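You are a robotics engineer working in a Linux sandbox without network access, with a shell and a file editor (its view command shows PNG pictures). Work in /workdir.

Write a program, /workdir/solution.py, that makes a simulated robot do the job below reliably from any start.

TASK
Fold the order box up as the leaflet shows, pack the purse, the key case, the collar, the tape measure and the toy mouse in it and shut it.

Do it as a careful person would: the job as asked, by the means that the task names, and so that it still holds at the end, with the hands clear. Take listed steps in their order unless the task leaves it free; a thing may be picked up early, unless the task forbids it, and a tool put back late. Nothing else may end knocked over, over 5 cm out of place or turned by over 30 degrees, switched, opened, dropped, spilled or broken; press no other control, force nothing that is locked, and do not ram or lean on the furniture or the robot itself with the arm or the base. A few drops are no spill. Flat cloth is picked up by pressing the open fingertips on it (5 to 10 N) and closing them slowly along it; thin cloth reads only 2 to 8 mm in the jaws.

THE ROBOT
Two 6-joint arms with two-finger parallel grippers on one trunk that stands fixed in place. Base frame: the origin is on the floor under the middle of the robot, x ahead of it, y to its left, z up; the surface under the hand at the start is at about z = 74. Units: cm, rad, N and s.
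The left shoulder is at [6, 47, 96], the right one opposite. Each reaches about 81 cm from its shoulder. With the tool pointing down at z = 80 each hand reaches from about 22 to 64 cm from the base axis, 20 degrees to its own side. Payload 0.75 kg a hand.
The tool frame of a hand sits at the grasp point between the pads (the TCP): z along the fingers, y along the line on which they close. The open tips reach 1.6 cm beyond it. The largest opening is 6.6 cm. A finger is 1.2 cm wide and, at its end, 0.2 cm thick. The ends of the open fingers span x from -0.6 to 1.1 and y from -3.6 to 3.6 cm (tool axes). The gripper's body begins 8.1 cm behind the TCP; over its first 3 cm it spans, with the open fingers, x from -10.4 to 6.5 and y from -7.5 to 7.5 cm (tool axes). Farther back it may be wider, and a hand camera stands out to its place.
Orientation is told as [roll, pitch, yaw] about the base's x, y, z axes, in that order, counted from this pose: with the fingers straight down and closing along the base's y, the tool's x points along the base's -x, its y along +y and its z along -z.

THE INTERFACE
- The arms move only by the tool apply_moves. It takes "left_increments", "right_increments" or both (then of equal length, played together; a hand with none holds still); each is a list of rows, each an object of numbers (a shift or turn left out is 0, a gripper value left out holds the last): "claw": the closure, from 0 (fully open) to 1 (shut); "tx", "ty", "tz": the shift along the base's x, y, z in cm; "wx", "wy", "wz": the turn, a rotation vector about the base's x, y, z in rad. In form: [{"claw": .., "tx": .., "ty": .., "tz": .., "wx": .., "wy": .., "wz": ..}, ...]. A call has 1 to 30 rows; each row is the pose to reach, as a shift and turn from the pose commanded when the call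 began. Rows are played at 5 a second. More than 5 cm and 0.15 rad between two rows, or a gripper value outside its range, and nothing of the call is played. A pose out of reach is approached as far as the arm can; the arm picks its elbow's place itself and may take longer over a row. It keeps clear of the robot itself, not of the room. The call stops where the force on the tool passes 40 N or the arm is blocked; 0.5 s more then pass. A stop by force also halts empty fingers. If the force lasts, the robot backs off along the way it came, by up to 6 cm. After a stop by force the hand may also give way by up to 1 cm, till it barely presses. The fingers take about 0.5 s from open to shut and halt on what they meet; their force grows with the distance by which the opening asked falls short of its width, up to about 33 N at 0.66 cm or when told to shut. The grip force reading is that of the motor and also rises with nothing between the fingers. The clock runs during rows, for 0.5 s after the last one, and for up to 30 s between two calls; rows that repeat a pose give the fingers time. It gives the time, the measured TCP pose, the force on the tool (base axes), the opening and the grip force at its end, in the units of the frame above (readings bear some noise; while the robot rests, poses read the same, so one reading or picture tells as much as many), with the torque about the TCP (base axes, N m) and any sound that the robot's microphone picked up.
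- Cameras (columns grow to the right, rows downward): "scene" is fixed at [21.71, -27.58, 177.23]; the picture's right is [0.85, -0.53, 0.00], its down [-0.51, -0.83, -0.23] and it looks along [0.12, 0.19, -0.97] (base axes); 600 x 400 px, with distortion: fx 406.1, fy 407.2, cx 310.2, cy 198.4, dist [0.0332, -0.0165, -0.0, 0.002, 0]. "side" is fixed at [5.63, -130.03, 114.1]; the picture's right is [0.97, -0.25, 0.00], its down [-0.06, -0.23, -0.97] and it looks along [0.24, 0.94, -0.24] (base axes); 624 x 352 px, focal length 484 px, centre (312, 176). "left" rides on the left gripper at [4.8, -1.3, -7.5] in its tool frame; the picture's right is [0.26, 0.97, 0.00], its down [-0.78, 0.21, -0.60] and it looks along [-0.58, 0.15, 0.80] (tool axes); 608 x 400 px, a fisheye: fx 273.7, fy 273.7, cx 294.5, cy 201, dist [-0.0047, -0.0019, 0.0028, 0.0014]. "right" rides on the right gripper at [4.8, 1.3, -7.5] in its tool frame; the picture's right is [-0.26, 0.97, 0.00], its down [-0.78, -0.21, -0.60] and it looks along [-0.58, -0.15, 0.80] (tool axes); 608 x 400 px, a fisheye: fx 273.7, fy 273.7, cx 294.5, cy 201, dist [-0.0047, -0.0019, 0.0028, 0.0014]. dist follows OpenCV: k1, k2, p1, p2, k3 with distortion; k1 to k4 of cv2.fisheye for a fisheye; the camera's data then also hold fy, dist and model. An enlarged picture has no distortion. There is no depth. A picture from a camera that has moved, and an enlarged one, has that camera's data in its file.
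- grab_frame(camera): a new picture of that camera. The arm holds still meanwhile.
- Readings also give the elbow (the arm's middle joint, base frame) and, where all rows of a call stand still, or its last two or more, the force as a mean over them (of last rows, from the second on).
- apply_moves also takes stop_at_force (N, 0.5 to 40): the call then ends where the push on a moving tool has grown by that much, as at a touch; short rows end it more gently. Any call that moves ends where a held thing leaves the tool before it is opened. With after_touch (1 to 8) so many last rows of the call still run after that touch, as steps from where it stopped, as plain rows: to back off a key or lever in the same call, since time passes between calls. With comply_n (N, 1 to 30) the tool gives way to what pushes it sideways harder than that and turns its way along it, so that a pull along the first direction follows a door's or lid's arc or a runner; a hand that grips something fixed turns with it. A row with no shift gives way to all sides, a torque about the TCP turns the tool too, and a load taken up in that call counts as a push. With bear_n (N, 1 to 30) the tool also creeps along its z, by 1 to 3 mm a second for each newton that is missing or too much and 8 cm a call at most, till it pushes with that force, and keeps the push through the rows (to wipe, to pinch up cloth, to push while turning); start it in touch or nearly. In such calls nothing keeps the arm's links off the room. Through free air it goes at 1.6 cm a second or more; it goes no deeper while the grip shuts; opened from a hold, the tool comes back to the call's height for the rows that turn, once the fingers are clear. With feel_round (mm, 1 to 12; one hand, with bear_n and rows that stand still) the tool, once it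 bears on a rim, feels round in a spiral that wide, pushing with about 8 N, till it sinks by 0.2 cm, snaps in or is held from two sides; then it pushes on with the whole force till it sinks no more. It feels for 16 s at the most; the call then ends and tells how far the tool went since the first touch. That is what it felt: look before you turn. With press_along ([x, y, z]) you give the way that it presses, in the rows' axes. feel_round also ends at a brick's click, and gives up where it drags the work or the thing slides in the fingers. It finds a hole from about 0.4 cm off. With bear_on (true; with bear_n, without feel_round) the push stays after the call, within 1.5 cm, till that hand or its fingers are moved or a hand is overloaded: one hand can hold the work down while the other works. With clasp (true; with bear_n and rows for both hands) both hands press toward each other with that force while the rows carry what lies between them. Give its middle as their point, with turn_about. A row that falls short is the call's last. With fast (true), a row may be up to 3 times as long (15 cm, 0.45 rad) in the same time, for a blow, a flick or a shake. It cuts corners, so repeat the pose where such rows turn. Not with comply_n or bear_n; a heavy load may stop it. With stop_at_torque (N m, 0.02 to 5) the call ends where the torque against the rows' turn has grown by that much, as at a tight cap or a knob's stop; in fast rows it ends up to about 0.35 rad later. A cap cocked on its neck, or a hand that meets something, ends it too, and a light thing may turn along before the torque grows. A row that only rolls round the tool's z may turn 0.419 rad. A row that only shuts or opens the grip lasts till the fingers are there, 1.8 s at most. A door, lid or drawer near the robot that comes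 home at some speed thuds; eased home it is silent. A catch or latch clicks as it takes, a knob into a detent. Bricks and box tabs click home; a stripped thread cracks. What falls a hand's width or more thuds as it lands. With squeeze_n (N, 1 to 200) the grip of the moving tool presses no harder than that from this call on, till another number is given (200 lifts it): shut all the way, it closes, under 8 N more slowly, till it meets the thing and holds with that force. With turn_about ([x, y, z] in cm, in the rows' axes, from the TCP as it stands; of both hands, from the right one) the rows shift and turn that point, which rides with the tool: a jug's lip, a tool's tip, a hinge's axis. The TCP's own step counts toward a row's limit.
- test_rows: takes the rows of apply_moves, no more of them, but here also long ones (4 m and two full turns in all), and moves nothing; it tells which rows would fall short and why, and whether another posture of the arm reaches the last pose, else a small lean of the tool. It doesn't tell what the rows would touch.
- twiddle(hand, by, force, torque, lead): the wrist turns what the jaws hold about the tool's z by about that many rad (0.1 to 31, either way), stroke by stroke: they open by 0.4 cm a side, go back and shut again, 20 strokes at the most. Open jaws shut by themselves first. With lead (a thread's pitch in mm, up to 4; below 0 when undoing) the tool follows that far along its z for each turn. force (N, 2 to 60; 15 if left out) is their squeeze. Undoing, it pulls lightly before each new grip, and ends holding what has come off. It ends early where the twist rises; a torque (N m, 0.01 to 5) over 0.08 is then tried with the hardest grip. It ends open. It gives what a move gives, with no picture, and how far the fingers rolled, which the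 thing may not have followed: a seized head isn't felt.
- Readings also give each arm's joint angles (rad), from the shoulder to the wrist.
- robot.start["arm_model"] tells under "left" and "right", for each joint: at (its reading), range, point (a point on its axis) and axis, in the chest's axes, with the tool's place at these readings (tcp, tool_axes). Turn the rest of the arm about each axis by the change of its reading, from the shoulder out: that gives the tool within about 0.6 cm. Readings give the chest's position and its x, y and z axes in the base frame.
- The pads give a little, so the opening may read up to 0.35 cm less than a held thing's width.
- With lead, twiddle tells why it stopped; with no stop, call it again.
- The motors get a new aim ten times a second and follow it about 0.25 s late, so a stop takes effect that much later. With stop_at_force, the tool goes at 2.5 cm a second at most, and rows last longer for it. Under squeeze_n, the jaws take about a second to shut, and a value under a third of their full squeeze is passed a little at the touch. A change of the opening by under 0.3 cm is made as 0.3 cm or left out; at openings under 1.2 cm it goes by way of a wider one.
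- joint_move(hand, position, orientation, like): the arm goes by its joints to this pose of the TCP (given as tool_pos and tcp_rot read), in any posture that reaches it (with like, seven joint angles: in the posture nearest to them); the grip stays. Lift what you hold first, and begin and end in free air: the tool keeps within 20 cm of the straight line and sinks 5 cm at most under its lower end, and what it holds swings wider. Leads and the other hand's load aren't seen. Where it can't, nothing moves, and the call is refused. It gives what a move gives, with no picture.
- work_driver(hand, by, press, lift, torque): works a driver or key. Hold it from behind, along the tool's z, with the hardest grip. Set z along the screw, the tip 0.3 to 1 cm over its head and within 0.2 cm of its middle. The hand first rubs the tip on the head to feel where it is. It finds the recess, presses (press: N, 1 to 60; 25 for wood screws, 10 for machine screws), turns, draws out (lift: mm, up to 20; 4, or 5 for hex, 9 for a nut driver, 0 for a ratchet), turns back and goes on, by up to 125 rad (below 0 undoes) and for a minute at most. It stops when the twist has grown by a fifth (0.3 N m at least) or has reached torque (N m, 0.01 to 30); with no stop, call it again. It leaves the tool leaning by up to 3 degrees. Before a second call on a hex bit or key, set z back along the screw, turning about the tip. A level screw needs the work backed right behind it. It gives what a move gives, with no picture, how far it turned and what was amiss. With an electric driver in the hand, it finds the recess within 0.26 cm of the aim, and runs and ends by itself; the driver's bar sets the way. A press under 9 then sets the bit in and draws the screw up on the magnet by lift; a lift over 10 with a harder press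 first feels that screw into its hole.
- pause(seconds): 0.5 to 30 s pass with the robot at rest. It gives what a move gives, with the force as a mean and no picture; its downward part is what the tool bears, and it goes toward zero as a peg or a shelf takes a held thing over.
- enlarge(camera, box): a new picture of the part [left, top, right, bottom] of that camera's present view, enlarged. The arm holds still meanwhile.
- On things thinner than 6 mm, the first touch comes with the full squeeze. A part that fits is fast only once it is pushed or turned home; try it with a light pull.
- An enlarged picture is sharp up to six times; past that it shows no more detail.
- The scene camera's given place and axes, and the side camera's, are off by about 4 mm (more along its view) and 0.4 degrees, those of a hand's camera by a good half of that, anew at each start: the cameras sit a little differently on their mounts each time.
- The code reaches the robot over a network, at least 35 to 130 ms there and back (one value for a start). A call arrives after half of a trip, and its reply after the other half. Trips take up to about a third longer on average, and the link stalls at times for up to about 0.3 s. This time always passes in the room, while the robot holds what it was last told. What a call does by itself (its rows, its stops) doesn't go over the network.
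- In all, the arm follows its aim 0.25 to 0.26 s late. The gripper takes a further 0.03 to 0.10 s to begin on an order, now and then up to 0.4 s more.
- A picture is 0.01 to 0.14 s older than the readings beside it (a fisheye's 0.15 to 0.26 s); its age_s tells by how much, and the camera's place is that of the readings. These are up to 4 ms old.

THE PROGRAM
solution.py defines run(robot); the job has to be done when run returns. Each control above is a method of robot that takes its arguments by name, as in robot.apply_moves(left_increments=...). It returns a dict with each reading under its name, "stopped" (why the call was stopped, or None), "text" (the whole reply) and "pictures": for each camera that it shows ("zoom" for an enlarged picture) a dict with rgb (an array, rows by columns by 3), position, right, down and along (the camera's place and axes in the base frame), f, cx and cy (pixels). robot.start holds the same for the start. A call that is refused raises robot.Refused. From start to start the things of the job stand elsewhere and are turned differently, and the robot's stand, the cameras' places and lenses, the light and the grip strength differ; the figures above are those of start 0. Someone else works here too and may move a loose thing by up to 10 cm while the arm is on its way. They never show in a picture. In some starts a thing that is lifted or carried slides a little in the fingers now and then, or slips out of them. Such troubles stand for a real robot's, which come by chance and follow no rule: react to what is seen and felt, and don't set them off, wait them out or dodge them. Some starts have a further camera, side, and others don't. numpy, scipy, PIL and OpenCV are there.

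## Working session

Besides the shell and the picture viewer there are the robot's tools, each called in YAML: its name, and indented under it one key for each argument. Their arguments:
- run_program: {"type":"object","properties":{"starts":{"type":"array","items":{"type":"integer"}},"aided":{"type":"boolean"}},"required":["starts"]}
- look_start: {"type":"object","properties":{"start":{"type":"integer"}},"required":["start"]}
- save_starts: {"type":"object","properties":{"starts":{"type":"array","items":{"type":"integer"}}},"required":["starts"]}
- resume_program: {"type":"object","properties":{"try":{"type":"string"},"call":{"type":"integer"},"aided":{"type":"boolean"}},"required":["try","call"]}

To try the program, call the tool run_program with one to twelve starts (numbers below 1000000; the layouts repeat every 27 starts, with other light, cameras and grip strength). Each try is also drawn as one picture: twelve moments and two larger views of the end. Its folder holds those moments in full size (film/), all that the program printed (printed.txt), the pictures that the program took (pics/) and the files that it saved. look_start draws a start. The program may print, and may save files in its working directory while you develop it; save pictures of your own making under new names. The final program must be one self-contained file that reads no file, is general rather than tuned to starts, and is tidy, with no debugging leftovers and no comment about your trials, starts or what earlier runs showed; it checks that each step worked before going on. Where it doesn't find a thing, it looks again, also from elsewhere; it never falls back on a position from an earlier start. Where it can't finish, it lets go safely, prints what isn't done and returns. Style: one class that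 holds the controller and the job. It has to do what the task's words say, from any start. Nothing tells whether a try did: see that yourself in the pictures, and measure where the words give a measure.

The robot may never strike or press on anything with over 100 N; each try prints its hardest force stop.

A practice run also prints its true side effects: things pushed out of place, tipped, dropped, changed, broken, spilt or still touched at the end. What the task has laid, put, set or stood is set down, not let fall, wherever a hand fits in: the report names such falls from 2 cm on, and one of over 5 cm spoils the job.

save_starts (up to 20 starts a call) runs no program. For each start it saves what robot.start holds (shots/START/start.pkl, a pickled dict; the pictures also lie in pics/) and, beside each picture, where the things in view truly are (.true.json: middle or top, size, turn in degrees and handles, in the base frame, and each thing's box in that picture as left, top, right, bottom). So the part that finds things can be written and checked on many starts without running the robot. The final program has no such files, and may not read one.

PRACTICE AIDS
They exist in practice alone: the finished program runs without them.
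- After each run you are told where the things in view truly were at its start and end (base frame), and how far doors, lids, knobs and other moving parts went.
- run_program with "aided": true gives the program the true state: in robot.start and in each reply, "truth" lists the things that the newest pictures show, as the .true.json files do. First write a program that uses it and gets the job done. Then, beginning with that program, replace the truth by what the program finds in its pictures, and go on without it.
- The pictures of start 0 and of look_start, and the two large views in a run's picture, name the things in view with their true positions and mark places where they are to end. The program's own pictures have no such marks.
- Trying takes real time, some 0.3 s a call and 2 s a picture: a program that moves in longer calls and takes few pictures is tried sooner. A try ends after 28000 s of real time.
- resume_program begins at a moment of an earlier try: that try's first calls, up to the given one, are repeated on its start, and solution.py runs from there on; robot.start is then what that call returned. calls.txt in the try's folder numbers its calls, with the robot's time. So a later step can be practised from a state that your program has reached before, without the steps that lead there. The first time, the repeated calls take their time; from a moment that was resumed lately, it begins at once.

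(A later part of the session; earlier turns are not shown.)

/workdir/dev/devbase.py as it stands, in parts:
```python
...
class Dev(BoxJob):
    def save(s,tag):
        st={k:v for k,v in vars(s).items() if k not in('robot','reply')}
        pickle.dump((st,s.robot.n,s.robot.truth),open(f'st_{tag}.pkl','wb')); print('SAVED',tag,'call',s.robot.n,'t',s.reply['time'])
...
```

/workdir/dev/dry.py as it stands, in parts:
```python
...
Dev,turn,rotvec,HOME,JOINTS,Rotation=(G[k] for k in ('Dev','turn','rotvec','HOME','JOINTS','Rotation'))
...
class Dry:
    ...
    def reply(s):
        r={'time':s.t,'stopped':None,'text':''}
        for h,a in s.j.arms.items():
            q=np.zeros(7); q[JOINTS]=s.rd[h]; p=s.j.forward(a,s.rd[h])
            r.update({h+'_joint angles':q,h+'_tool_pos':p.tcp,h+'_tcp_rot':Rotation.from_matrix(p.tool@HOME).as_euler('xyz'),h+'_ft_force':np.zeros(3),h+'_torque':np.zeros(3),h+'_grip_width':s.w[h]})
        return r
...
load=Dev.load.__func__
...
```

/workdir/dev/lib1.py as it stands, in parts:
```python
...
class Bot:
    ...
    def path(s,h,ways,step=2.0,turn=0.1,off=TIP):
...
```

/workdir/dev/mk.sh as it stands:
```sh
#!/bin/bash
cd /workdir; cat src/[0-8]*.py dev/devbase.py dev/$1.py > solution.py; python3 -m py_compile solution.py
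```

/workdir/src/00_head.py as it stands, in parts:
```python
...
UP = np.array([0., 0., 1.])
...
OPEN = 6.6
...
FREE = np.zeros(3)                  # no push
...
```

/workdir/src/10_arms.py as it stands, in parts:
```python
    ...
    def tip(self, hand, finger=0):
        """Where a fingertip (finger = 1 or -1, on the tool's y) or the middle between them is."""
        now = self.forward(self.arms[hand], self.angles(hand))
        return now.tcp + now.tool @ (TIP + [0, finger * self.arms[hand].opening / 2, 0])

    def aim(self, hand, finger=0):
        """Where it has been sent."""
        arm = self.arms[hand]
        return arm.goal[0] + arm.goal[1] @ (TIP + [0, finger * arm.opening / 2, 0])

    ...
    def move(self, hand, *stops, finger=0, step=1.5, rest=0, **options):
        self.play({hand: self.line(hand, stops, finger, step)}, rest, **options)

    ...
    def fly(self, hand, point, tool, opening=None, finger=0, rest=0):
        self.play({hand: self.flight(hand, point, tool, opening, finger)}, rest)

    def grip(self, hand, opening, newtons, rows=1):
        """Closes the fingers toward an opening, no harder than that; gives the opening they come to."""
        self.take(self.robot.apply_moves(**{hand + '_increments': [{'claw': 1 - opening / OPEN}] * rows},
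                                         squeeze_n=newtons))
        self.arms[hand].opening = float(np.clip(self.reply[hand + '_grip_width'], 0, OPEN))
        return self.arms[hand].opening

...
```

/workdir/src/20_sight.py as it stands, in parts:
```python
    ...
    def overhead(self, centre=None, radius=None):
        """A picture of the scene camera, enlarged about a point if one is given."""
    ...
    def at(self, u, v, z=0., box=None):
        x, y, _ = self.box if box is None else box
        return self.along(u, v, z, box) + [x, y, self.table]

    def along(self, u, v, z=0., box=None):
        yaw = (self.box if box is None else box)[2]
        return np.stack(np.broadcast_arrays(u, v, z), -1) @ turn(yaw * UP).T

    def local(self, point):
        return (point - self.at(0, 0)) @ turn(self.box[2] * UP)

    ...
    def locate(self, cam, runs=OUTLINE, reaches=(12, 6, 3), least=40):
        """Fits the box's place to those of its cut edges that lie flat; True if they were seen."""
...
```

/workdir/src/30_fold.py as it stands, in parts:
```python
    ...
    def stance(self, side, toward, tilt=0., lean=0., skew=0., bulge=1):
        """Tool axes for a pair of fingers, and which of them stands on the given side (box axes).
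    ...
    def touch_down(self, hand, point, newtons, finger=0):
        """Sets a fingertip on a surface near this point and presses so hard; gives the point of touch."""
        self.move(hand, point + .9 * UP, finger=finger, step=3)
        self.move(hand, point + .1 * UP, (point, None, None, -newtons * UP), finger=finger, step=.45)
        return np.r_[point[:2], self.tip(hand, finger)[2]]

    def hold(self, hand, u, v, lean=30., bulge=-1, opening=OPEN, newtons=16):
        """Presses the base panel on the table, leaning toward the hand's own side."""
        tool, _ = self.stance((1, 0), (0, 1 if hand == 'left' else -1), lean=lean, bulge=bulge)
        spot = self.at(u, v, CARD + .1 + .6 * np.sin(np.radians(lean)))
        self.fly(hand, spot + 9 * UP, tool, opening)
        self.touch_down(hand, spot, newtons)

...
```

```bash
cd /workdir; for r in 026 027 028 030 031 032 033 034; do echo "== $r"; grep -v "^ *File\|^    \|Traceback" runs/${r}_start4/printed.txt | cut -c1-170 | head -34; done
```

```text
== 026
hold l tip [0.01 4.7  0.4 ] err [ 0.01 -0.3   0.76] F [-8.5 10.1 10.6] w 0.0
refit True [ 0.19 -0.3  -0.13]
near
  down r tip [-15.17  -2.08   0.23] err [-0.04 -0.08  0.32] F [-0.3 -4.1 16.9] w 6.59
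  in r tip [-14.21  -1.78   0.29] err [-0.38  0.22  0.17] F [-10.8  -7.4   5.4] w 6.59
  radius 4.56 of 5.43
  lifted [40.3, -10.7, 74.1] 5 0 {'wall top': 1}
  over [40.3, -10.7, 74.1] 5 0 {'wall top': 1}
  free [40.3, -10.7, 74.1] 5 0 {'wall top': 1}
refit True [ 0.48 -0.04  0.8 ]
far
  down r tip [15.32 -1.97  0.31] err [0.19 0.03 0.44] F [-15.7  -9.6   7.3] w 6.57
  in r tip [14.39 -2.19  0.36] err [ 0.56 -0.19  0.27] F [19.6  9.4 -6.1] w 6.59
  radius 4.66 of 5.43
  lifted [40.1, -10.8, 74.1] 4 0 {'wall top': 1}
  over [40.1, -10.8, 74.1] 4 0 {'wall top': 1}
  free [40.1, -10.8, 74.1] 3 0 {'wall top': 1}
refit True [-0.19 -0.14 -1.1 ]
SAVED w call 71 t 128.6
flap
  down r tip [  0.23 -35.21   0.16] err [0.23 0.09 0.23] F [-9.  -2.3  9.5] w 6.59
  in r tip [  0.18 -34.9    0.2 ] err [ 0.18 -0.9   0.12] F [ -9.5 -10.3   2.8] w 6.59
  radius 3.79 of 4.6
  lifted [40.1, -10.8, 74.1] 3 0 {'wall top': 1}
  over [40.1, -10.8, 74.1] 3 0 {'wall top': 1}
  free [40.1, -10.8, 74.1] 3 0 {'wall top': 1}
refit True [ 0.03 -0.01  0.01]
near wing
  down r tip [-13.93 -22.01   0.17] err [ 0.12 -0.01  0.2 ] F [ 0.7 -2.6 14.6] w 6.59
  in r tip [-12.63 -21.95   0.17] err [0.12 0.05 0.06] F [-9.5 -3.1  4.2] w 6.59
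  radius 3.91 of 4.65
  lifted [40.4, -10.8, 74.1] 5 0 {'wall top': 1}
  over [40.4, -10.8, 74.1] 5 0 {'wall top': 1}
  free [40.4, -10.8, 74.1] 5 0 {'wall top': 1}
== 027
near
  down in r tip [-8.31 -1.81  0.34] err [0.02 0.19 0.59] F [-11.1 -17.8  18.8] w 6.59 0.2
  down out r tip [-14.91  -1.86   0.16] err [0.02 0.14 0.56] F [-11.1 -17.8  18.8] w 6.59 0.2
  grip in r tip [-8.4  -1.73  0.29] err [0.03 0.27 0.54] F [ -9.  -12.6  20.4] w 6.4 3.6
  grip out r tip [-14.79  -1.85   0.12] err [0.04 0.15 0.52] F [ -9.  -12.6  20.4] w 6.4 3.6
  tilt -5 r tip [-7.97 -1.68  0.3 ] err [0.46 0.32 0.55] F [-3.8 -5.9  7.7] w 5.36 0.2
  tilt -15 r tip [-8.   -1.65  0.25] err [0.43 0.35 0.5 ] F [-5.8 -8.4  7.9] w 5.35 0.1
  tilt -30 r tip [-8.01 -1.68  0.21] err [0.42 0.32 0.46] F [-7.  -6.3  6. ] w 5.33 0.1
  free [39.7, -10.0, 74.1] 4 0 {'wall top': 1}
refit True [ 0.08  0.33 -0.12]
far
  down in r tip [ 8.65 -3.92  0.43] err [0.32 0.08 1.07] F [-0.1 -1.5 14.9] w 6.59 0.2
  down out r tip [15.25 -3.93  0.35] err [0.32 0.07 1.14] F [-0.1 -1.5 14.9] w 6.59 0.2
  grip in r tip [ 9.52 -3.78  0.43] err [0.58 0.22 1.09] F [ 3.   0.6 10.7] w 5.38 5.4
  grip out r tip [14.9  -3.87  0.38] err [0.58 0.13 1.16] F [ 3.   0.6 10.7] w 5.38 5.4
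  tilt -5 r tip [ 9.38 -3.74  0.43] err [0.44 0.26 1.08] F [12.1  6.3  1.9] w 5.19 0.1
  tilt -15 r tip [ 9.39 -3.7   0.47] err [0.45 0.3  1.13] F [9.5 5.5 1.9] w 5.19 0.0
  tilt -30 r tip [ 9.38 -3.6   0.51] err [0.44 0.4  1.16] F [7.3 4.4 2. ] w 5.17 0.0
  free [39.7, -9.9, 74.1] 4 0 {'wall top': 1, 'left side': 1}
refit True [ 0.04  0.15 -0.14]
flap
  down in r tip [  0.27 -28.68   0.24] err [0.27 0.02 0.48] F [-12.5  -2.9  14. ] w 6.55 0.0
  down out r tip [  0.32 -35.28   0.09] err [0.32 0.02 0.48] F [-12.5  -2.9  14. ] w 6.55 0.0
  grip in r tip [  0.31 -28.81   0.19] err [0.31 0.13 0.44] F [-8.6 -0.4 15.9] w 6.12 3.9
  grip out r tip [  0.4  -34.92   0.06] err [0.4  0.13 0.44] F [-8.6 -0.4 15.9] w 6.12 3.9
  tilt -5 r tip [  0.43 -28.58   0.21] err [0.43 0.36 0.45] F [-5.4  1.1  9.8] w 5.19 0.8
  tilt -15 r tip [  0.45 -28.56   0.15] err [0.45 0.38 0.4 ] F [-9.3 -1.1 10.6] w 5.15 0.1
  tilt -30 r tip [  0.52 -28.55   0.15] err [0.52 0.39 0.39] F [-7.3 -3.1  8.1] w 5.14 0.1
  free [39.9, -10.1, 74.1] 4 0 {'wall top': 1, 'lid flap': 1, 'left side': 1}
refit True [ 0.12 -0.24  0.21]
near wing
  down in r tip [ -7.17 -21.95   0.27] err [0.28 0.05 0.26] F [ 5.   2.5 21.9] w 6.59 0.1
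  down out r tip [-13.77 -21.95   0.05] err [0.28 0.05 0.19] F [ 5.   2.5 21.9] w 6.59 0.1
  grip in r tip [ -7.54 -21.9    0.25] err [0.12 0.1  0.24] F [-2.9 -1.  18.7] w 6.17 4.0
== 028
near
  down in [-8.42 -1.78  0.57] out [-15.01  -1.88   0.2 ] 6.59 0.3
  grip in [-8.68 -1.8   0.44] out [-15.1   -1.99   0.12] 6.43 3.9
  tilt 1 in [-8.28 -1.64  0.34] out [-14.71  -1.64   0.19] 5.53 5.4
  tilt -1 in [-8.26 -1.59  0.33] out [-14.69  -1.59   0.38] 5.52 4.6
  tilt -3 in [-8.22 -1.68  0.29] out [-14.64  -1.68   0.57] 5.52 4.4
   -10 5.05 [39.8, -10.2, 74.1] 3 0 {}
   -30 5.03 [39.8, -10.2, 74.1] 3 0 {}
  free [40.1, -10.2, 74.1] 3 0 {}
refit [ 0.42  0.15 -0.43]
far
  down in [ 8.76 -3.92  0.61] out [15.35 -3.93  0.34] 6.5 0.1
  grip in [ 9.68 -3.93  0.48] out [14.96 -3.94  0.31] 5.28 3.4
  tilt 1 in [ 9.47 -3.84  0.42] out [14.75 -3.88  0.42] 5.03 3.5
  tilt -1 in [ 9.44 -3.87  0.43] out [14.72 -3.87  0.59] 4.91 0.0
  tilt -3 in [ 9.44 -3.81  0.51] out [14.7  -3.81  0.87] 4.93 0.4
   -10 4.9 [40.3, -10.1, 74.1] 3 0 {}
   -30 4.89 [40.4, -10.0, 74.1] 3 0 {}
  free [39.8, -10.0, 74.1] 3 0 {}
refit [-0.22  0.18 -0.24]
flap
  down in [  0.32 -28.51   0.36] out [  0.3  -35.1    0.04] 6.57 0.1
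  grip in [  0.28 -29.79   0.28] out [  0.29 -35.06   0.04] 5.28 3.7
  tilt 1 in [  0.29 -29.47   0.2 ] out [  0.3  -34.75   0.1 ] 4.9 0.0
  tilt -1 in [  0.35 -29.53   0.21] out [  0.35 -34.81   0.3 ] 4.89 0.1
  tilt -3 in [  0.37 -29.46   0.16] out [  0.39 -34.74   0.44] 4.89 0.1
   -10 4.87 [39.8, -9.7, 74.1] 3 0 {}
   -30 4.86 [39.8, -9.7, 74.1] 3 0 {}
  free [39.7, -9.2, 74.1] 3 0 {}
refit [-0.11  0.81  0.02]
near wing
  down in [ -7.18 -22.07   0.43] out [-13.77 -22.06   0.07] 6.59 1.6
  grip in [ -7.4  -22.01   0.41] out [-13.73 -22.07   0.08] 6.34 5.2
  tilt 1 in [ -7.21 -21.87   0.25] out [-13.55 -21.89   0.1 ] 5.4 3.5
== 030
hold l tip [0.15 4.87 0.52] err [ 0.15 -0.8   1.77] F [ 3.8 -3.7 18.7] w 6.59 0.1
refit True [ 0.03 -0.03  0.06]
flap
  down r tip [  0.06 -35.24   0.17] err [ 0.06 -0.04  0.19] F [-13.   -1.1  10.1] w 6.59 0.1
  in r tip [  0.23 -34.95   0.18] err [ 0.31 -0.56  0.15] F [-8.  -5.1  7.2] w 4.98 1.8
  up r tip [ -0.44 -33.05   2.03] err [-0.21 -0.05 -0.12] F [ 8.   0.8 -5.7] w 2.17 0.0
  lifted [39.7, -10.4, 74.1] 4 0 {}
  stands [39.7, -10.4, 74.1] 4 0 {}
  over [39.7, -10.4, 74.1] 4 0 {}
  free [39.7, -10.4, 74.1] 4 0 {}
refit True [ 0.08 -0.02  0.2 ]
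near wing
  down r tip [-13.97 -22.04   0.16] err [-0.02 -0.04  0.12] F [-2.  -2.2 17.2] w 6.59 0.5
  in r tip [-13.89 -22.02   0.18] err [-0.11 -0.04  0.14] F [-4.8 -2.  19.6] w 6.26 1.7
  up r tip [-11.55 -21.59   2.16] err [0.24 0.18 0.02] F [ 4.7  1.3 -6.5] w 2.25 0.1
  lifted [39.8, -10.4, 74.1] 5 0 {}
  stands [39.8, -10.4, 74.1] 5 0 {}
  over [39.8, -10.4, 74.1] 5 0 {}
  free [39.8, -10.4, 74.1] 5 0 {}
refit True [ 0.1  -0.01  0.4 ]
far wing
  down r tip [ 14.   -22.02   0.17] err [ 0.05 -0.02  0.4 ] F [-3.2 -0.3 12. ] w 6.52 0.1
  in r tip [ 13.41 -22.05   0.16] err [ 0.38 -0.14  0.35] F [-3.6 -1.7  6.3] w 4.75 2.1
  up r tip [ 11.53 -21.77   1.77] err [-0.26  0.   -0.37] F [13.4  3.3 -6.1] w 2.25 0.1
  lifted [39.6, -10.5, 74.1] 3 0 {}
  stands [39.6, -10.5, 74.1] 3 0 {}
  over [39.6, -10.5, 74.1] 3 0 {}
  free [39.6, -10.5, 74.1] 3 0 {}
refit True [-0.21 -0.13 -1.67]
near
  down r tip [-14.93  -2.94   0.24] err [0.1  0.06 0.27] F [-6.  -7.4 14. ] w 6.59 0.2
  in r tip [-14.94  -2.94   0.23] err [-0.01  0.05  0.26] F [-6.4 -8.3 16.7] w 6.41 3.9
  up r tip [-12.63  -2.72   2.54] err [0.24 0.05 0.02] F [ 5.   5.3 -6.6] w 2.24 0.1
  lifted [39.8, -10.5, 74.1] 3 0 {}
== 031
arm 0.5 4 12 (-35.27 0.14|0.2 -0.0|6.6) (-35.04 0.20|0.2 -0.0|6.6) (-34.97 0.15|0.2 -0.0|6.6) (-34.96 0.16|0.2 -0.0|6.6) (-34.98 0.19|0.2 0.0|6.6) (-34.98 0.33|0.2 0.3|6.
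arm 1.1 4 12 (-35.29 0.21|0.2 -0.0|6.6) (-34.94 0.14|0.2 -0.0|6.6) (-34.93 0.16|0.1 -0.0|6.6) (-34.97 0.16|0.1 -0.0|6.6) (-34.98 0.24|0.1 0.0|6.6) (-34.91 0.26|0.1 0.1|6.
arm 0.5 15 0 (-35.26 0.11|0.1 -0.0|6.6) (-35.21 0.03|0.1 -0.0|6.6) (-34.98 0.12|0.1 -0.0|6.6) (-34.88 0.11|0.0 -0.0|6.6) (-34.87 0.15|0.0 -0.0|6.6) (-34.87 0.12|0.0 -0.0|
grip 3 3 12 (-35.26 0.20|0.1 -0.0|6.6) (-35.18 0.15|0.1 -0.0|5.5) (-35.11 0.15|0.1 -0.0|5.5) (-35.12 0.15|0.1 -0.0|5.5) (-34.98 0.23|0.1 0.1|5.2) (-34.98 0.31|0.1 0.2|5.2
grip 6 3 12 (-35.25 0.19|0.1 -0.1|6.6) (-34.91 0.15|0.0 -0.0|4.4) (-34.98 0.15|0.0 -0.0|4.4) (-34.97 0.22|0.1 -0.0|4.3) (-34.97 0.22|0.1 -0.0|4.3) (-34.97 0.31|0.1 0.1|4.
grip 4 12 0 (-35.26 0.05|0.1 -0.0|6.6) (-34.89 0.14|0.0 -0.0|4.5) (-34.86 0.14|-0.0 -0.0|4.5) (-34.86 0.13|-0.0 -0.0|4.5) (-34.88 0.28|-0.0 0.2|4.5) (-34.82 0.29|-0.0 0.2
== 032
flap 3 (35.14 0.18|0.1 -0.0|5.3 2.1) (35.08 0.21|0.1 -0.0|5.0 3.4) (35.05 0.37|0.1 0.5|5.0 3.2) (35.05 0.66|0.1 1.3|5.0 3.0) (35.03 1.14|0.1 2.3|5.0 2.9) (35.02 1.60|0.1 
refit True [ 0.24 -0.18  0.29] {}
flap 6 (34.91 0.18|0.1 -0.0|4.2 5.9) (34.89 0.23|0.1 -0.0|4.2 4.2) (34.89 0.40|0.1 0.3|4.2 3.6) (34.89 0.66|0.1 1.2|4.2 3.8) (34.89 1.16|0.4 2.4|3.9 4.3) (33.22 1.75|1.1 
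refit True [ 0.04 -0.01 -0.02] {}
fw 3 (13.06 0.18|-0.0 -0.0|3.3 1.7) (12.01 0.40|0.1 -0.1|2.2 1.6) (11.63 0.36|-0.0 -0.0|2.1 0.0) (11.89 0.89|-0.0 -0.0|2.1 0.1) (11.65 1.10|-0.0 -0.0|2.1 0.1) (11.56 1.48
refit True [-0.35 -0.27 -3.12] {}
fw 5 (13.46 0.14|-0.0 -0.0|4.6 3.1) (12.50 0.28|0.3 -0.1|3.2 1.1) (11.67 0.36|-0.0 -0.0|2.1 0.0) (11.86 0.73|-0.0 -0.0|2.1 0.1) (11.76 1.04|-0.0 -0.0|2.1 0.0) (11.73 1.57
refit True [-0.27 -0.18 -2.49] {}
far 3 (14.43 0.21|-0.0|4.3 1.8) (14.45 0.41|1.2|4.3 2.9) (13.12 0.53|0.4|2.9 0.1) (12.77 0.73|0.4|2.3 0.1) (13.01 1.24|0.4|2.3 0.1) (12.89 1.54|0.4|2.3 0.1) (12.86 2.30|0
refit True [-0.01 -0.01 -0.13] {}
far 6 (14.45 0.27|0.0|3.9 4.7) (12.91 0.41|0.0|2.2 0.2) (12.86 0.47|0.0|2.2 0.1) (12.93 0.74|0.0|2.2 0.0) (12.79 0.90|0.0|2.2 0.1) (12.91 1.56|0.0|2.2 0.1) (12.67 2.07|0.
refit True [-0.01 -0.   -0.12] {}
== 033
near 2.5 0 0 6 12 1 (15.06 0.16||6.6 0.2) (14.37 0.14||4.4 8.6) (14.10 0.43|2.8|3.7 3.0)
near 2.5 0 0 6 12 4 (15.08 0.15||6.6 0.1) (14.45 0.18||4.2 9.4) (14.18 0.50|3.4|3.6 3.1)
near 2.5 12 6 6 12 1 (15.16 0.26||6.6 0.4) (14.28 0.26||4.0 11.9) (13.94 0.64|0.0|3.6 0.1)
near 2.5 12 6 6 12 4 (15.13 0.25||6.6 0.0) (15.05 0.25||5.3 9.4) (14.42 0.54|1.3|4.1 2.3)
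near 2.5 12 -6 6 12 1 (14.99 0.26||6.6 0.2) (14.45 0.24||4.0 9.2) (14.44 0.45|0.8|3.7 3.7)
near 2.5 12 6 10 20 1 (15.09 0.28||6.6 0.0) (14.49 0.21||4.1 12.7) (14.00 0.72|0.8|3.7 0.0)
near 10 12 6 6 12 1 (15.15 0.28||6.6 0.3) (14.29 0.18||3.8 6.0) (14.22 0.72|6.3|3.6 2.5)
near 2.5 25 10 6 12 1 (14.91 0.38||6.6 0.7) (14.61 0.31||4.5 8.9) (14.43 0.64|2.9|3.7 3.3)
far 2.5 0 0 6 12 1 (15.07 0.04||6.5 0.0) (14.48 0.10||4.8 9.7) (13.71 0.67|1.0|3.9 0.0)
far 2.5 0 0 6 12 4 (15.40 0.03||6.6 0.0) (14.35 0.04||5.0 9.6) (13.90 1.02|0.8|3.6 0.1)
far 2.5 12 6 6 12 1 (15.32 0.22||6.5 0.0) (14.46 0.29||3.8 6.2) (13.49 0.47|0.0|3.6 0.1)
far 2.5 12 6 6 12 4 (15.46 0.15||6.5 0.1) (14.41 0.22||3.8 4.6) (13.57 0.63|0.0|3.6 0.2)
far 2.5 12 -6 6 12 1 (15.42 0.16||6.5 0.1) (14.40 0.27||3.8 6.0) (13.51 0.57|0.2|3.6 0.0)
far 2.5 12 6 10 20 1 (15.54 0.21||6.5 0.2) (14.50 0.30||3.7 4.5) (13.58 0.65|0.0|3.6 0.1)
far 10 12 6 6 12 1 (15.24 0.17||6.5 0.1) (14.44 0.22||3.6 1.4) (13.45 0.80|0.5|3.6 0.1)
far 2.5 25 10 6 12 1 (15.42 0.27||6.6 0.0) (14.39 0.35||3.8 4.8) (13.54 0.67|0.1|3.6 0.2)
== 034
```

```bash
cd /workdir; awk '/^def run/,0' runs/028_start4/solution.py | head -50; echo; awk '/def fold_over/,/def xx/' runs/029_start4/solution.py | head -34; python3 dev/mont.py 035 3 0.75
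```

```text
def run(robot):
    j=Dev.load(robot,'023_start4','s'); at=j.at; dry=getattr(j,'dry',0)
    def refit(runs=OUTLINE):
        if not dry: b=j.box.copy(); j.locate(j.overhead(at(0,-7),30),runs); print('refit',(j.box-b)*[1,1,57])
    def st(hand,f,tag): print(tag,'in',j.local(j.tip(hand,-f)),'out',j.local(j.tip(hand,f)),j.reply[hand+'_grip_width'],j.reply.get(hand+'_grip_force'))
    def crack(hand,hinge,side,toward,width,lean=0,gap=.4,squeeze=4,press=9):
        tool=lambda t:j.stance(side,toward,t,lean)[0]
        f=j.stance(side,toward,0,lean)[1]
        H,out=at(*hinge,.6*np.sin(np.radians(lean))),j.along(*side)
        P=H+(width+gap)*out
        j.fly(hand,P+8*UP,tool(3),OPEN,f)
        low=j.touch_down(hand,P,press,f); j.move(hand,low,finger=f); st(hand,f,'  down')
        j.grip(hand,5.,squeeze,2); st(hand,f,'  grip')
        mid=j.aim(hand)
        for a,b in ((3,1),(1,-1),(-1,-3)):
            j.move(hand,*[(mid,tool(t)) for t in np.arange(a,b-.01,-.33)]); st(hand,f,f'  tilt {b}')
        low=j.aim(hand,-f)+.15*UP
        for t in (-10,-30):
            j.move(hand,(low,tool(t)),finger=-f); j.see(f'   {t} {j.reply[hand+"_grip_width"]}',H,half=9)
        j.grip(hand,OPEN,200); j.move(hand,j.aim(hand)+2*out+6*UP,step=1); j.see('  free',H,half=9); refit()
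    print('near'); crack('right',(-9.1,-2),(-1,0),(0,-1),5.43)
    print('far'); crack('right',(9.1,-4),(1,0),(0,-1),5.43,20)
    print('flap'); crack('right',(0,-30.1),(0,-1),(1,0),4.6,gap=.4)
    print('near wing'); crack('right',(-8.8,-22),(-1,0),(0,-1),4.65,gap=.4)
    print('far wing'); crack('right',(8.8,-22),(1,0),(0,-1),4.65,gap=.4)

    def fold_over(self, hand, hinge, side, toward, width, slide=0., push=1.1, more=.7, angle=150, dwell=4., lean=12., pin=0.):
        """Catches a flat panel by its cut edge, lifts it and lays it over, so that it stays standing."""
        def tool(tilt):
            return self.stance(side, toward, tilt, lean, skew=8)[0]

        def polar(radius, degrees, shift=0.):
            return hinge + shift * over + radius * (out * np.cos(np.radians(degrees)) + UP * np.sin(np.radians(degrees)))

        finger = self.stance(side, toward, 4, lean, skew=8)[1]
        hinge, out, over = self.at(*hinge, .6 * np.sin(np.radians(lean))), self.along(*side), self.along(*toward)
        self.fly(hand, polar(width + .7, 0) + 8 * UP, tool(4), OPEN, finger)
        low = self.touch_down(hand, polar(width + .7, 0), 7, finger)
        self.show(hand, '  down', finger)
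        self.move(hand, low, low - (.7 + push) * out, finger=finger, step=.5)
        self.show(hand, '  in', finger)
        hinge[2] = low[2] + self.give(hand, 7)
        lift = [(polar(width - push - more * min(1, degrees / 30), degrees), tool(4 - pin * .7 * min(degrees, 40 - degrees)))
                for degrees in (0, 3, 6, 12, 20, 30, 40)]
        self.move(hand, *lift, finger=finger, step=.5)
        print('  radius', np.linalg.norm(np.cross(self.tip(hand, finger) - hinge, over)).round(2), 'of', width)
        self.see('  lifted', hinge, half=9)
        reach = width - 1.2
        self.move(hand, polar(width - push - more, 55), polar(reach, 80, slide / 2), polar(reach, 105, slide),
                  polar(reach, 130, slide), polar(reach, angle, slide), finger=finger, step=1)
        self.see('  over', hinge, half=9)
        self.wait(dwell)
        self.move(hand, polar(reach, 120, slide), polar(width + 1.5, 100, slide), polar(width + 3, 90, slide), finger=finger, step=1.5)
        self.see('  free', hinge, half=9)

import pickle
np.set_printoptions(precision=2, suppress=True, linewidth=170)
class Counting:
    """robot proxy that counts calls and keeps the truth"""
    def __init__(s, robot, n=0, truth=None):
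/workdir/runs/035_start4 14
```

```bash
cd /workdir; cat runs/031_start4/printed.txt | cut -c1-500; cat runs/032_start4/printed.txt | cut -c1-300 | head -4; cat runs/034_start4/printed.txt | cut -c1-300; awk '/^def run/,0' runs/034_start4/solution.py; awk '/^def run/,0' runs/033_start4/solution.py
```

```text
arm 0.5 4 12 (-35.27 0.14|0.2 -0.0|6.6) (-35.04 0.20|0.2 -0.0|6.6) (-34.97 0.15|0.2 -0.0|6.6) (-34.96 0.16|0.2 -0.0|6.6) (-34.98 0.19|0.2 0.0|6.6) (-34.98 0.33|0.2 0.3|6.6) (-34.99 0.33|0.2 0.4|6.6) (-34.97 0.62|0.2 1.1|6.6)
arm 1.1 4 12 (-35.29 0.21|0.2 -0.0|6.6) (-34.94 0.14|0.2 -0.0|6.6) (-34.93 0.16|0.1 -0.0|6.6) (-34.97 0.16|0.1 -0.0|6.6) (-34.98 0.24|0.1 0.0|6.6) (-34.91 0.26|0.1 0.1|6.6) (-34.91 0.30|0.1 0.2|6.6) (-34.90 0.60|0.1 1.2|6.6)
arm 0.5 15 0 (-35.26 0.11|0.1 -0.0|6.6) (-35.21 0.03|0.1 -0.0|6.6) (-34.98 0.12|0.1 -0.0|6.6) (-34.88 0.11|0.0 -0.0|6.6) (-34.87 0.15|0.0 -0.0|6.6) (-34.87 0.12|0.0 -0.0|6.6) (-34.86 0.12|0.0 0.0|6.6) (-34.83 0.53|0.0 1.0|6.6)
grip 3 3 12 (-35.26 0.20|0.1 -0.0|6.6) (-35.18 0.15|0.1 -0.0|5.5) (-35.11 0.15|0.1 -0.0|5.5) (-35.12 0.15|0.1 -0.0|5.5) (-34.98 0.23|0.1 0.1|5.2) (-34.98 0.31|0.1 0.2|5.2) (-34.98 0.39|0.1 0.4|5.2) (-34.98 0.70|0.1 1.1|5.2)
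grip 6 3 12 (-35.25 0.19|0.1 -0.1|6.6) (-34.91 0.15|0.0 -0.0|4.4) (-34.98 0.15|0.0 -0.0|4.4) (-34.97 0.22|0.1 -0.0|4.3) (-34.97 0.22|0.1 -0.0|4.3) (-34.97 0.31|0.1 0.1|4.3) (-34.89 0.38|0.1 0.3|4.3) (-34.89 0.70|0.1 1.2|4.3)
grip 4 12 0 (-35.26 0.05|0.1 -0.0|6.6) (-34.89 0.14|0.0 -0.0|4.5) (-34.86 0.14|-0.0 -0.0|4.5) (-34.86 0.13|-0.0 -0.0|4.5) (-34.88 0.28|-0.0 0.2|4.5) (-34.82 0.29|-0.0 0.2|4.6) (-34.80 0.32|-0.0 0.3|4.6) (-33.52 0.82|1.2 -0.0|3.4)
flap 3 (35.14 0.18|0.1 -0.0|5.3 2.1) (35.08 0.21|0.1 -0.0|5.0 3.4) (35.05 0.37|0.1 0.5|5.0 3.2) (35.05 0.66|0.1 1.3|5.0 3.0) (35.03 1.14|0.1 2.3|5.0 2.9) (35.02 1.60|0.1 3.1|4.9 2.6) (33.89 2.35|0.1 -0.0|3.9 0.0)
refit True [ 0.24 -0.18  0.29] {}
flap 6 (34.91 0.18|0.1 -0.0|4.2 5.9) (34.89 0.23|0.1 -0.0|4.2 4.2) (34.89 0.40|0.1 0.3|4.2 3.6) (34.89 0.66|0.1 1.2|4.2 3.8) (34.89 1.16|0.4 2.4|3.9 4.3) (33.22 1.75|1.1 -0.1|2.6 0.0) (33.00 2.30|1.1 -0.1|2.3 0.0)
refit True [ 0.04 -0.01 -0.02] {}
def run(robot):
    j=Dev.load(robot,'023_start4','s'); at=j.at; dry=getattr(j,'dry',0); log=[]
    def note(h,tag,f=0):
        a=j.arms[h]; p=j.forward(a,a.read); r=j.tip(h,f)-j.forward(a,j.angles(h)).tcp
        J=(p.jacobian[:3]+np.cross(p.jacobian[3:].T,r).T)/100
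        log.append((h,tag,a.command.copy(),a.read.copy(),a.way.copy(),np.array(j.reply[h+'_ft_force']),J,p.weight,j.tip(h,f),j.aim(h,f)))
    h='left'; j.hold(h,0,4,32,1,newtons=2); note(h,'hold'); s=j.aim(h)
    for k in range(1,6): j.move(h,s+k*.45*(j.along(0,.4)-UP),rest=1); note(h,'hold')
    h='right'
    for what,E,side,toward,lean in (('flap',(0,-34.7),(0,-1),(1,0),0),('far',(14.53,-6.5),(1,0),(0,-1),0),('near',(-14.53,-3),(-1,0),(0,-1),0)):
        side=np.array(side); T,f=j.stance(side,toward,3,lean,0); P=at(*(E+.5*side),0)
        j.fly(h,P+6*UP,T,OPEN,f); low=j.touch_down(h,P,4,f); j.move(h,low,finger=f,rest=1); note(h,what,f)
        for k in range(1,8):
            j.move(h,low-k*.35*j.along(*side)+k*.35*UP*{'flap':0,'far':-.45,'near':.35}[what],finger=f,rest=1); note(h,what,f)
        j.move(h,(low+.5*j.along(*side)),low+6*UP+j.along(*side),finger=f,step=1)
    if not dry: pickle.dump(log,open('k2.pkl','wb'))
def run(robot):
    j=Dev.load(robot,'023_start4','s'); at=j.at; dry=getattr(j,'dry',0); h='right'
    j.hold('left',0,4,32,1,newtons=20)
    def log(f,names,side,pic=True):
        if dry: return ''
        w=j.reply[h+'_grip_width']; o=j.arms[h].opening; j.arms[h].opening=w; p=j.local(j.tip(h,f)); j.arms[h].opening=o; a=''
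        if pic: j.cam=j.overhead(at(0,-7),30); T=j.robot.truth; a=' '.join(f"{T['order box '+n]['now']:.1f}" for n in names)
        return f"({p[:2]@side:.2f} {p[2]:.2f}|{a}|{w:.1f} {j.reply[h+'_grip_force']})"
    S={'far':((14.53,-6.5),(1,0),(0,-1),['left side']),'near':((-14.53,-3),(-1,0),(0,-1),['right side'])}
    last=None
    for what in ('near','far'):
      for tilt,lean,skew,press,cap,rows in [(2.5,0,0,6,12,1),(2.5,0,0,6,12,4),(2.5,12,6,6,12,1),(2.5,12,6,6,12,4),(2.5,12,-6,6,12,1),(2.5,12,6,10,20,1),(10,12,6,6,12,1),(2.5,25,10,6,12,1)]:
        E,side,toward,names=S[what]; side=np.array(side)
        T,f=j.stance(side,toward,tilt,lean,skew); P=at(*(E+.6*side),.6*np.sin(np.radians(lean)))
        if what!=last: j.move(h,j.aim(h)+6*UP,step=3); j.fly(h,P+6*UP,T,OPEN,f); last=what
        j.move(h,(P+1.5*UP,T,OPEN),finger=f)
        low=j.touch_down(h,P,press,f); j.move(h,low,finger=f); out=[log(f,names,side,0)]
        j.grip(h,3.6,cap,2)
        out.append(log(f,names,side,0)); s=j.aim(h)+j.give(h,press)*UP
        j.move(h,*[s+.6*(k+1)/rows*UP for k in range(rows)]); out.append(log(f,names,side))
        print(what,tilt,lean,skew,press,cap,rows,' '.join(out))
        j.grip(h,OPEN,200); j.move(h,j.aim(h)+j.along(*(side*1.))+.5*UP)
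        if not dry: b=j.box.copy(); j.locate(j.overhead(at(0,-7),30)); print('      ',(j.box-b)*[1,1,57],j.robot.truth['order box '+names[0]]['now'])
```

View /workdir/dev/v.png

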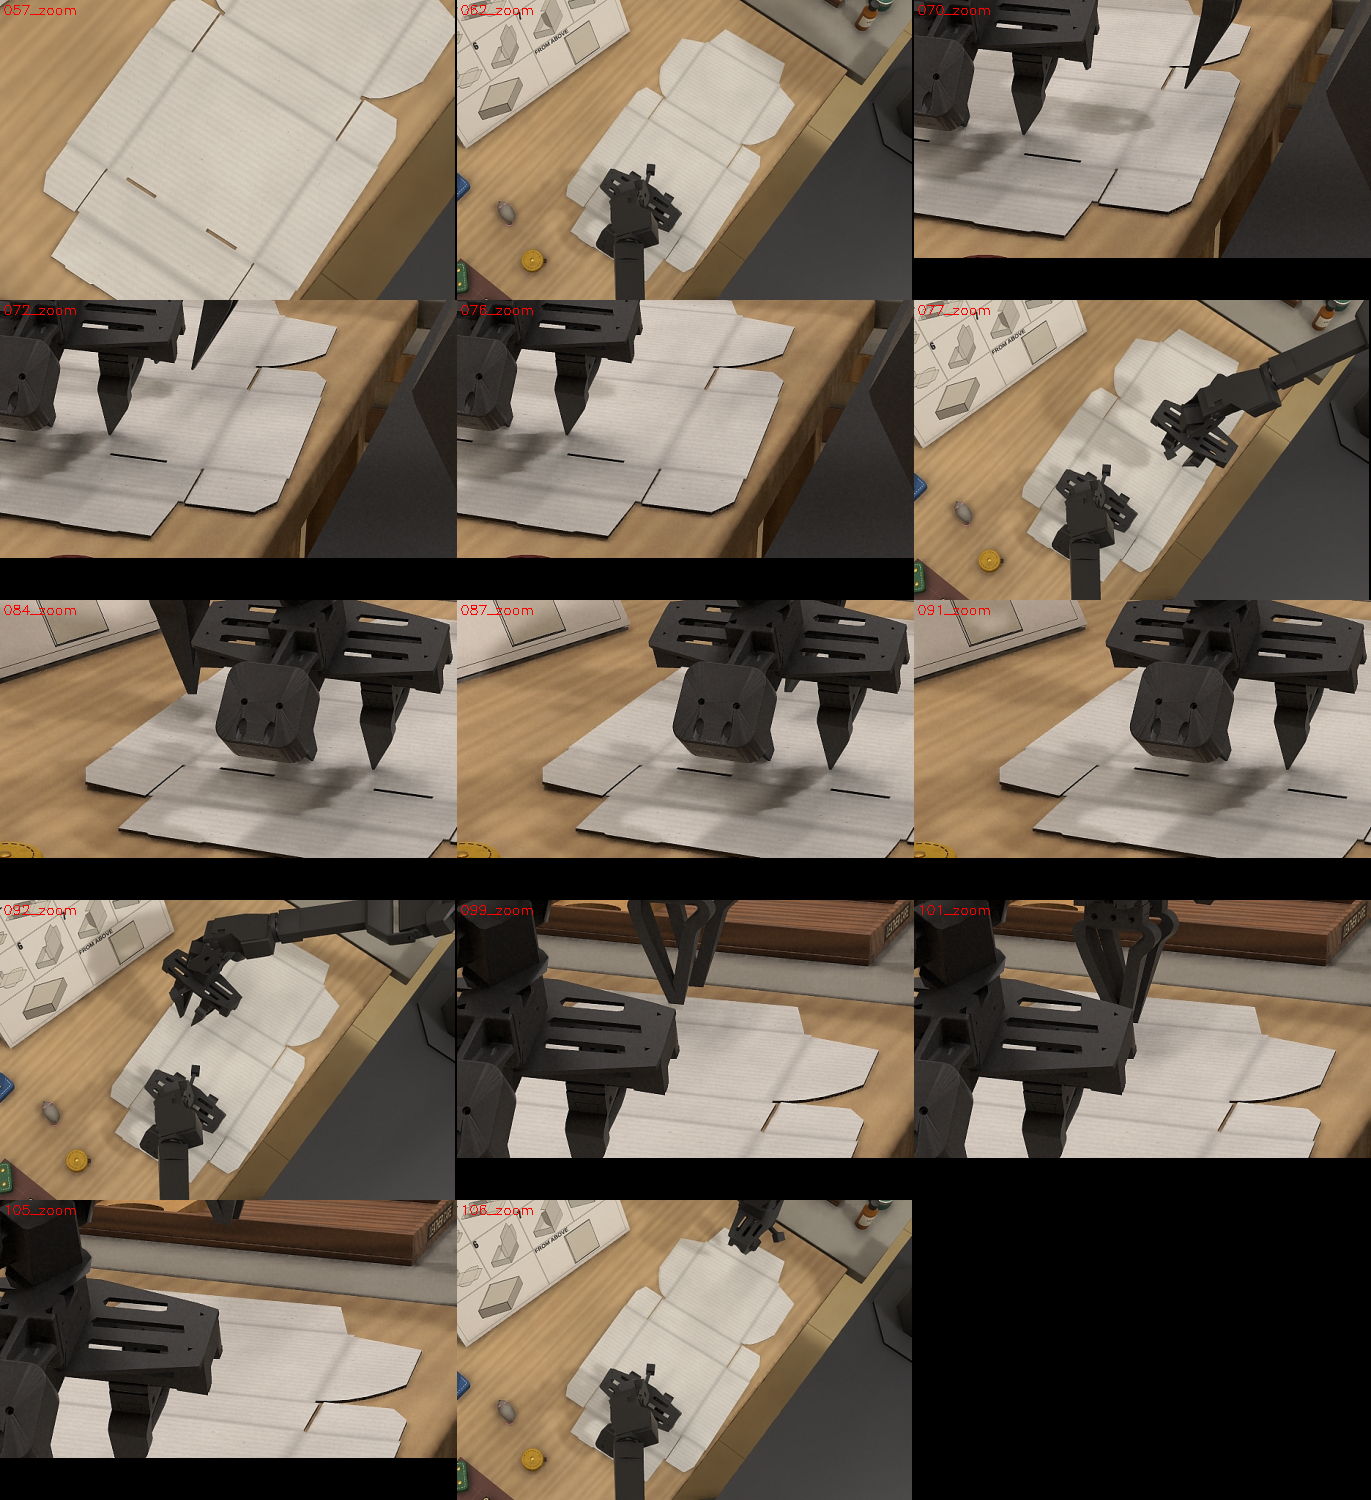

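```bash
cd /workdir; cat runs/033_start4/printed.txt | cut -c1-150; cat runs/014_start23/calls.txt | tail -22 | cut -c1-200;  awk '/^def run/,0' runs/014_start23/solution.py
```

```text
near 2.5 0 0 6 12 1 (15.06 0.16||6.6 0.2) (14.37 0.14||4.4 8.6) (14.10 0.43|2.8|3.7 3.0)
       [ 0.36 -0.04  0.78] 1.1
near 2.5 0 0 6 12 4 (15.08 0.15||6.6 0.1) (14.45 0.18||4.2 9.4) (14.18 0.50|3.4|3.6 3.1)
       [0.2  0.05 0.48] 0.9
near 2.5 12 6 6 12 1 (15.16 0.26||6.6 0.4) (14.28 0.26||4.0 11.9) (13.94 0.64|0.0|3.6 0.1)
       [0.26 0.13 0.33] 0.0
near 2.5 12 6 6 12 4 (15.13 0.25||6.6 0.0) (15.05 0.25||5.3 9.4) (14.42 0.54|1.3|4.1 2.3)
       [0.13 0.04 0.38] 1.1
near 2.5 12 -6 6 12 1 (14.99 0.26||6.6 0.2) (14.45 0.24||4.0 9.2) (14.44 0.45|0.8|3.7 3.7)
       [0.03 0.02 0.09] 0.7
near 2.5 12 6 10 20 1 (15.09 0.28||6.6 0.0) (14.49 0.21||4.1 12.7) (14.00 0.72|0.8|3.7 0.0)
       [0.07 0.03 0.13] 0.8
near 10 12 6 6 12 1 (15.15 0.28||6.6 0.3) (14.29 0.18||3.8 6.0) (14.22 0.72|6.3|3.6 2.5)
       [0.26 0.12 0.51] 0.3
near 2.5 25 10 6 12 1 (14.91 0.38||6.6 0.7) (14.61 0.31||4.5 8.9) (14.43 0.64|2.9|3.7 3.3)
       [0.11 0.04 0.41] 1.0
far 2.5 0 0 6 12 1 (15.07 0.04||6.5 0.0) (14.48 0.10||4.8 9.7) (13.71 0.67|1.0|3.9 0.0)
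       [-0.09 -0.06 -0.54] 1.0
far 2.5 0 0 6 12 4 (15.40 0.03||6.6 0.0) (14.35 0.04||5.0 9.6) (13.90 1.02|0.8|3.6 0.1)
       [-0.03 -0.02 -0.09] 0.8
far 2.5 12 6 6 12 1 (15.32 0.22||6.5 0.0) (14.46 0.29||3.8 6.2) (13.49 0.47|0.0|3.6 0.1)
       [-0.1  -0.05 -0.5 ] 0.0
far 2.5 12 6 6 12 4 (15.46 0.15||6.5 0.1) (14.41 0.22||3.8 4.6) (13.57 0.63|0.0|3.6 0.2)
       [-0.08 -0.05 -0.4 ] 0.0
far 2.5 12 -6 6 12 1 (15.42 0.16||6.5 0.1) (14.40 0.27||3.8 6.0) (13.51 0.57|0.2|3.6 0.0)
       [-0.02 -0.01 -0.13] 0.2
far 2.5 12 6 10 20 1 (15.54 0.21||6.5 0.2) (14.50 0.30||3.7 4.5) (13.58 0.65|0.0|3.6 0.1)
       [-0.03 -0.03 -0.19] 0.0
far 10 12 6 6 12 1 (15.24 0.17||6.5 0.1) (14.44 0.22||3.6 1.4) (13.45 0.80|0.5|3.6 0.1)
       [-0.01 -0.01 -0.07] 0.5
far 2.5 25 10 6 12 1 (15.42 0.27||6.6 0.0) (14.39 0.35||3.8 4.8) (13.54 0.67|0.1|3.6 0.2)
       [-0.1  -0.06 -0.53] 0.1
47 55.1 s apply_moves
48 56.2 s apply_moves
49 57.0 s apply_moves
50 58.1 s apply_moves
51 59.1 s apply_moves
52 61.0 s apply_moves
53 61.1 s enlarge
54 63.8 s apply_moves
55 63.9 s enlarge
56 64.0 s grab_frame
57 65.7 s apply_moves
58 66.7 s apply_moves
59 67.6 s apply_moves
60 68.6 s apply_moves
61 69.5 s apply_moves
62 70.5 s apply_moves
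63 72.6 s apply_moves
64 72.7 s enlarge
65 75.6 s apply_moves
66 75.7 s enlarge
67 77.8 s apply_moves
68 77.9 s enlarge
def run(robot):
    b=Bot.load(robot,'/workdir/runs/009_start23/st_a.pkl'); W,V=b.W,b.V
    F=np.array([0.25,3.3,1.6])
    T=lambda d:tool(V(np.sin(np.radians(d)),0,-np.cos(np.radians(d))),V(-1,0))
    def see(): 
        b.look('side',W(-12,-1,2),7); print(b.tip('right',F),b.err('right',F),b.r['right_ft_force'],b.r['right_grip_width'],end=' '); b.angles()
    b.rel('left',[0,0,-0.6])
    for tilt,pre in ((10,0.5),(10,0.9),(5,0.9),(17,0.9)):
        b.pic('scene'); b.frame()
        b.go('right',W(-15.3,0,1.5),T(tilt),off=F,step=1)
        b.go('right',W(-15.3,0,0.7),off=F,step=1)
        z=b.touch('right',off=F,tol=0.2); z-=74
        b.go('right',W(-14.5+pre,0,z-0.15),off=F,step=0.3); see()
        L=5.4-pre
        b.play({'right':b.path('right',[(W(-9.1-L*np.cos(a),0,z+5.4*np.sin(a)),None) for a in np.radians(np.arange(3,31,3))],0.5,off=F)}); see()
        if b.truth['order box right side']['now']>10: break
    b.save('a')
    b.go('right',W(-11,0,z+2.7),off=F,step=0.3); see()
```

```bash
cd /workdir; cat > dev/x3.py <<'E'
def stroke(j,h,E,side,toward,names,tilt=9,lean=0,skew=0,light=4,hard=18,first=3,squeeze=5,rises=(.3,.6,1,1.5,2.1,2.8),gap=.35,pic=True):
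    dry=getattr(j,'dry',0); side=np.array(side,float); out=j.along(*side)
    T,f=j.stance(side,toward,tilt,lean,skew); P=j.at(*(E+gap*side),.05+.6*np.sin(np.radians(lean)))
    def log(pic=False):
        if dry: return ''
        w=j.reply[h+'_grip_width']; j.arms[h].opening=w; p=j.local(j.tip(h,f)); a=''
        if pic: j.overhead(j.at(0,-7),30); Tr=j.robot.truth; a=' '.join(f"{Tr['order box '+n]['now']:.1f}" for n in names)
        return f"({(p[:2]-E)@side:.2f} {p[2]:.2f}|{a}|{w:.1f} {j.reply[h+'_grip_force']})"
    if np.linalg.norm(j.aim(h,f)-P)>6: j.move(h,j.aim(h)+4*UP,step=3); j.fly(h,P+6*UP,T,OPEN,f)
    j.move(h,(P+1.5*UP,T,OPEN),finger=f,step=3)
    j.touch_down(h,P,light,f); o=[log()]; mid=j.aim(h)
    j.grip(h,1,first,2); o.append(log())
    j.move(h,(mid,None,None,-hard*UP-2*first*out)); o.append(log())
    if squeeze!=first: j.grip(h,1,squeeze,2); o.append(log())
    for r in rises:
        j.move(h,(mid+r*UP,None,None,-2*squeeze*out),step=.6); o.append(log(pic))
        if not dry and j.reply[h+'_grip_width']<1.3: break
    j.grip(h,OPEN,200); j.move(h,(j.aim(h)+out+.5*UP,None,None,FREE)); o.append(log(True))
    print(names[0],tilt,lean,first,squeeze,' '.join(o))
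    if not dry: b=j.box.copy(); j.locate(j.overhead(j.at(0,-7),30)); print('      moved',(j.box-b)*[1,1,57])
def run(robot):
    j=Dev.load(robot,'023_start4','s'); h='right'
    j.hold('left',0,4.5,28,1,opening=6.6,newtons=22)
    j.locate(j.overhead(j.at(0,-7),30)) if not getattr(j,'dry',0) else 0
    j.save('h')
    stroke(j,h,(-12.3,-14.09),(0,-1),(1,0),['right back ear','right side'],first=2.5,squeeze=2.5,light=2,hard=12)
    stroke(j,h,(12.3,-14.09),(0,-1),(1,0),['left back ear','left side'],first=2.5,squeeze=2.5,light=2,hard=12)
    stroke(j,h,(-14.53,0),(-1,0),(0,-1),['right side'])
    stroke(j,h,(0,-34.7),(0,-1),(1,0),['lid flap','lid','back wall'])
E
dev/mk.sh x3; python3 dev/dry.py | grep "!!\|dry\|Error"; python3 -c "
import pickle,sys
sys.path.insert(0,'.')
import types
st=pickle.load(open('runs/023_start4/st_s.pkl','rb')); print([k for k in st[2] if 'box' in k])"
```

```text
dry end t= 79.79999999999997
['order box', 'order box inside', 'order box right side', 'order box right front ear', 'order box front wall', 'order box wall top', 'order box lid flap', 'order box inner wall', 'order box left front ear', 'order box left side', 'order box back wall', 'order box right back ear', 'order box right lid wing', 'order box lid', 'order box left lid wing', 'order box left back ear']
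```

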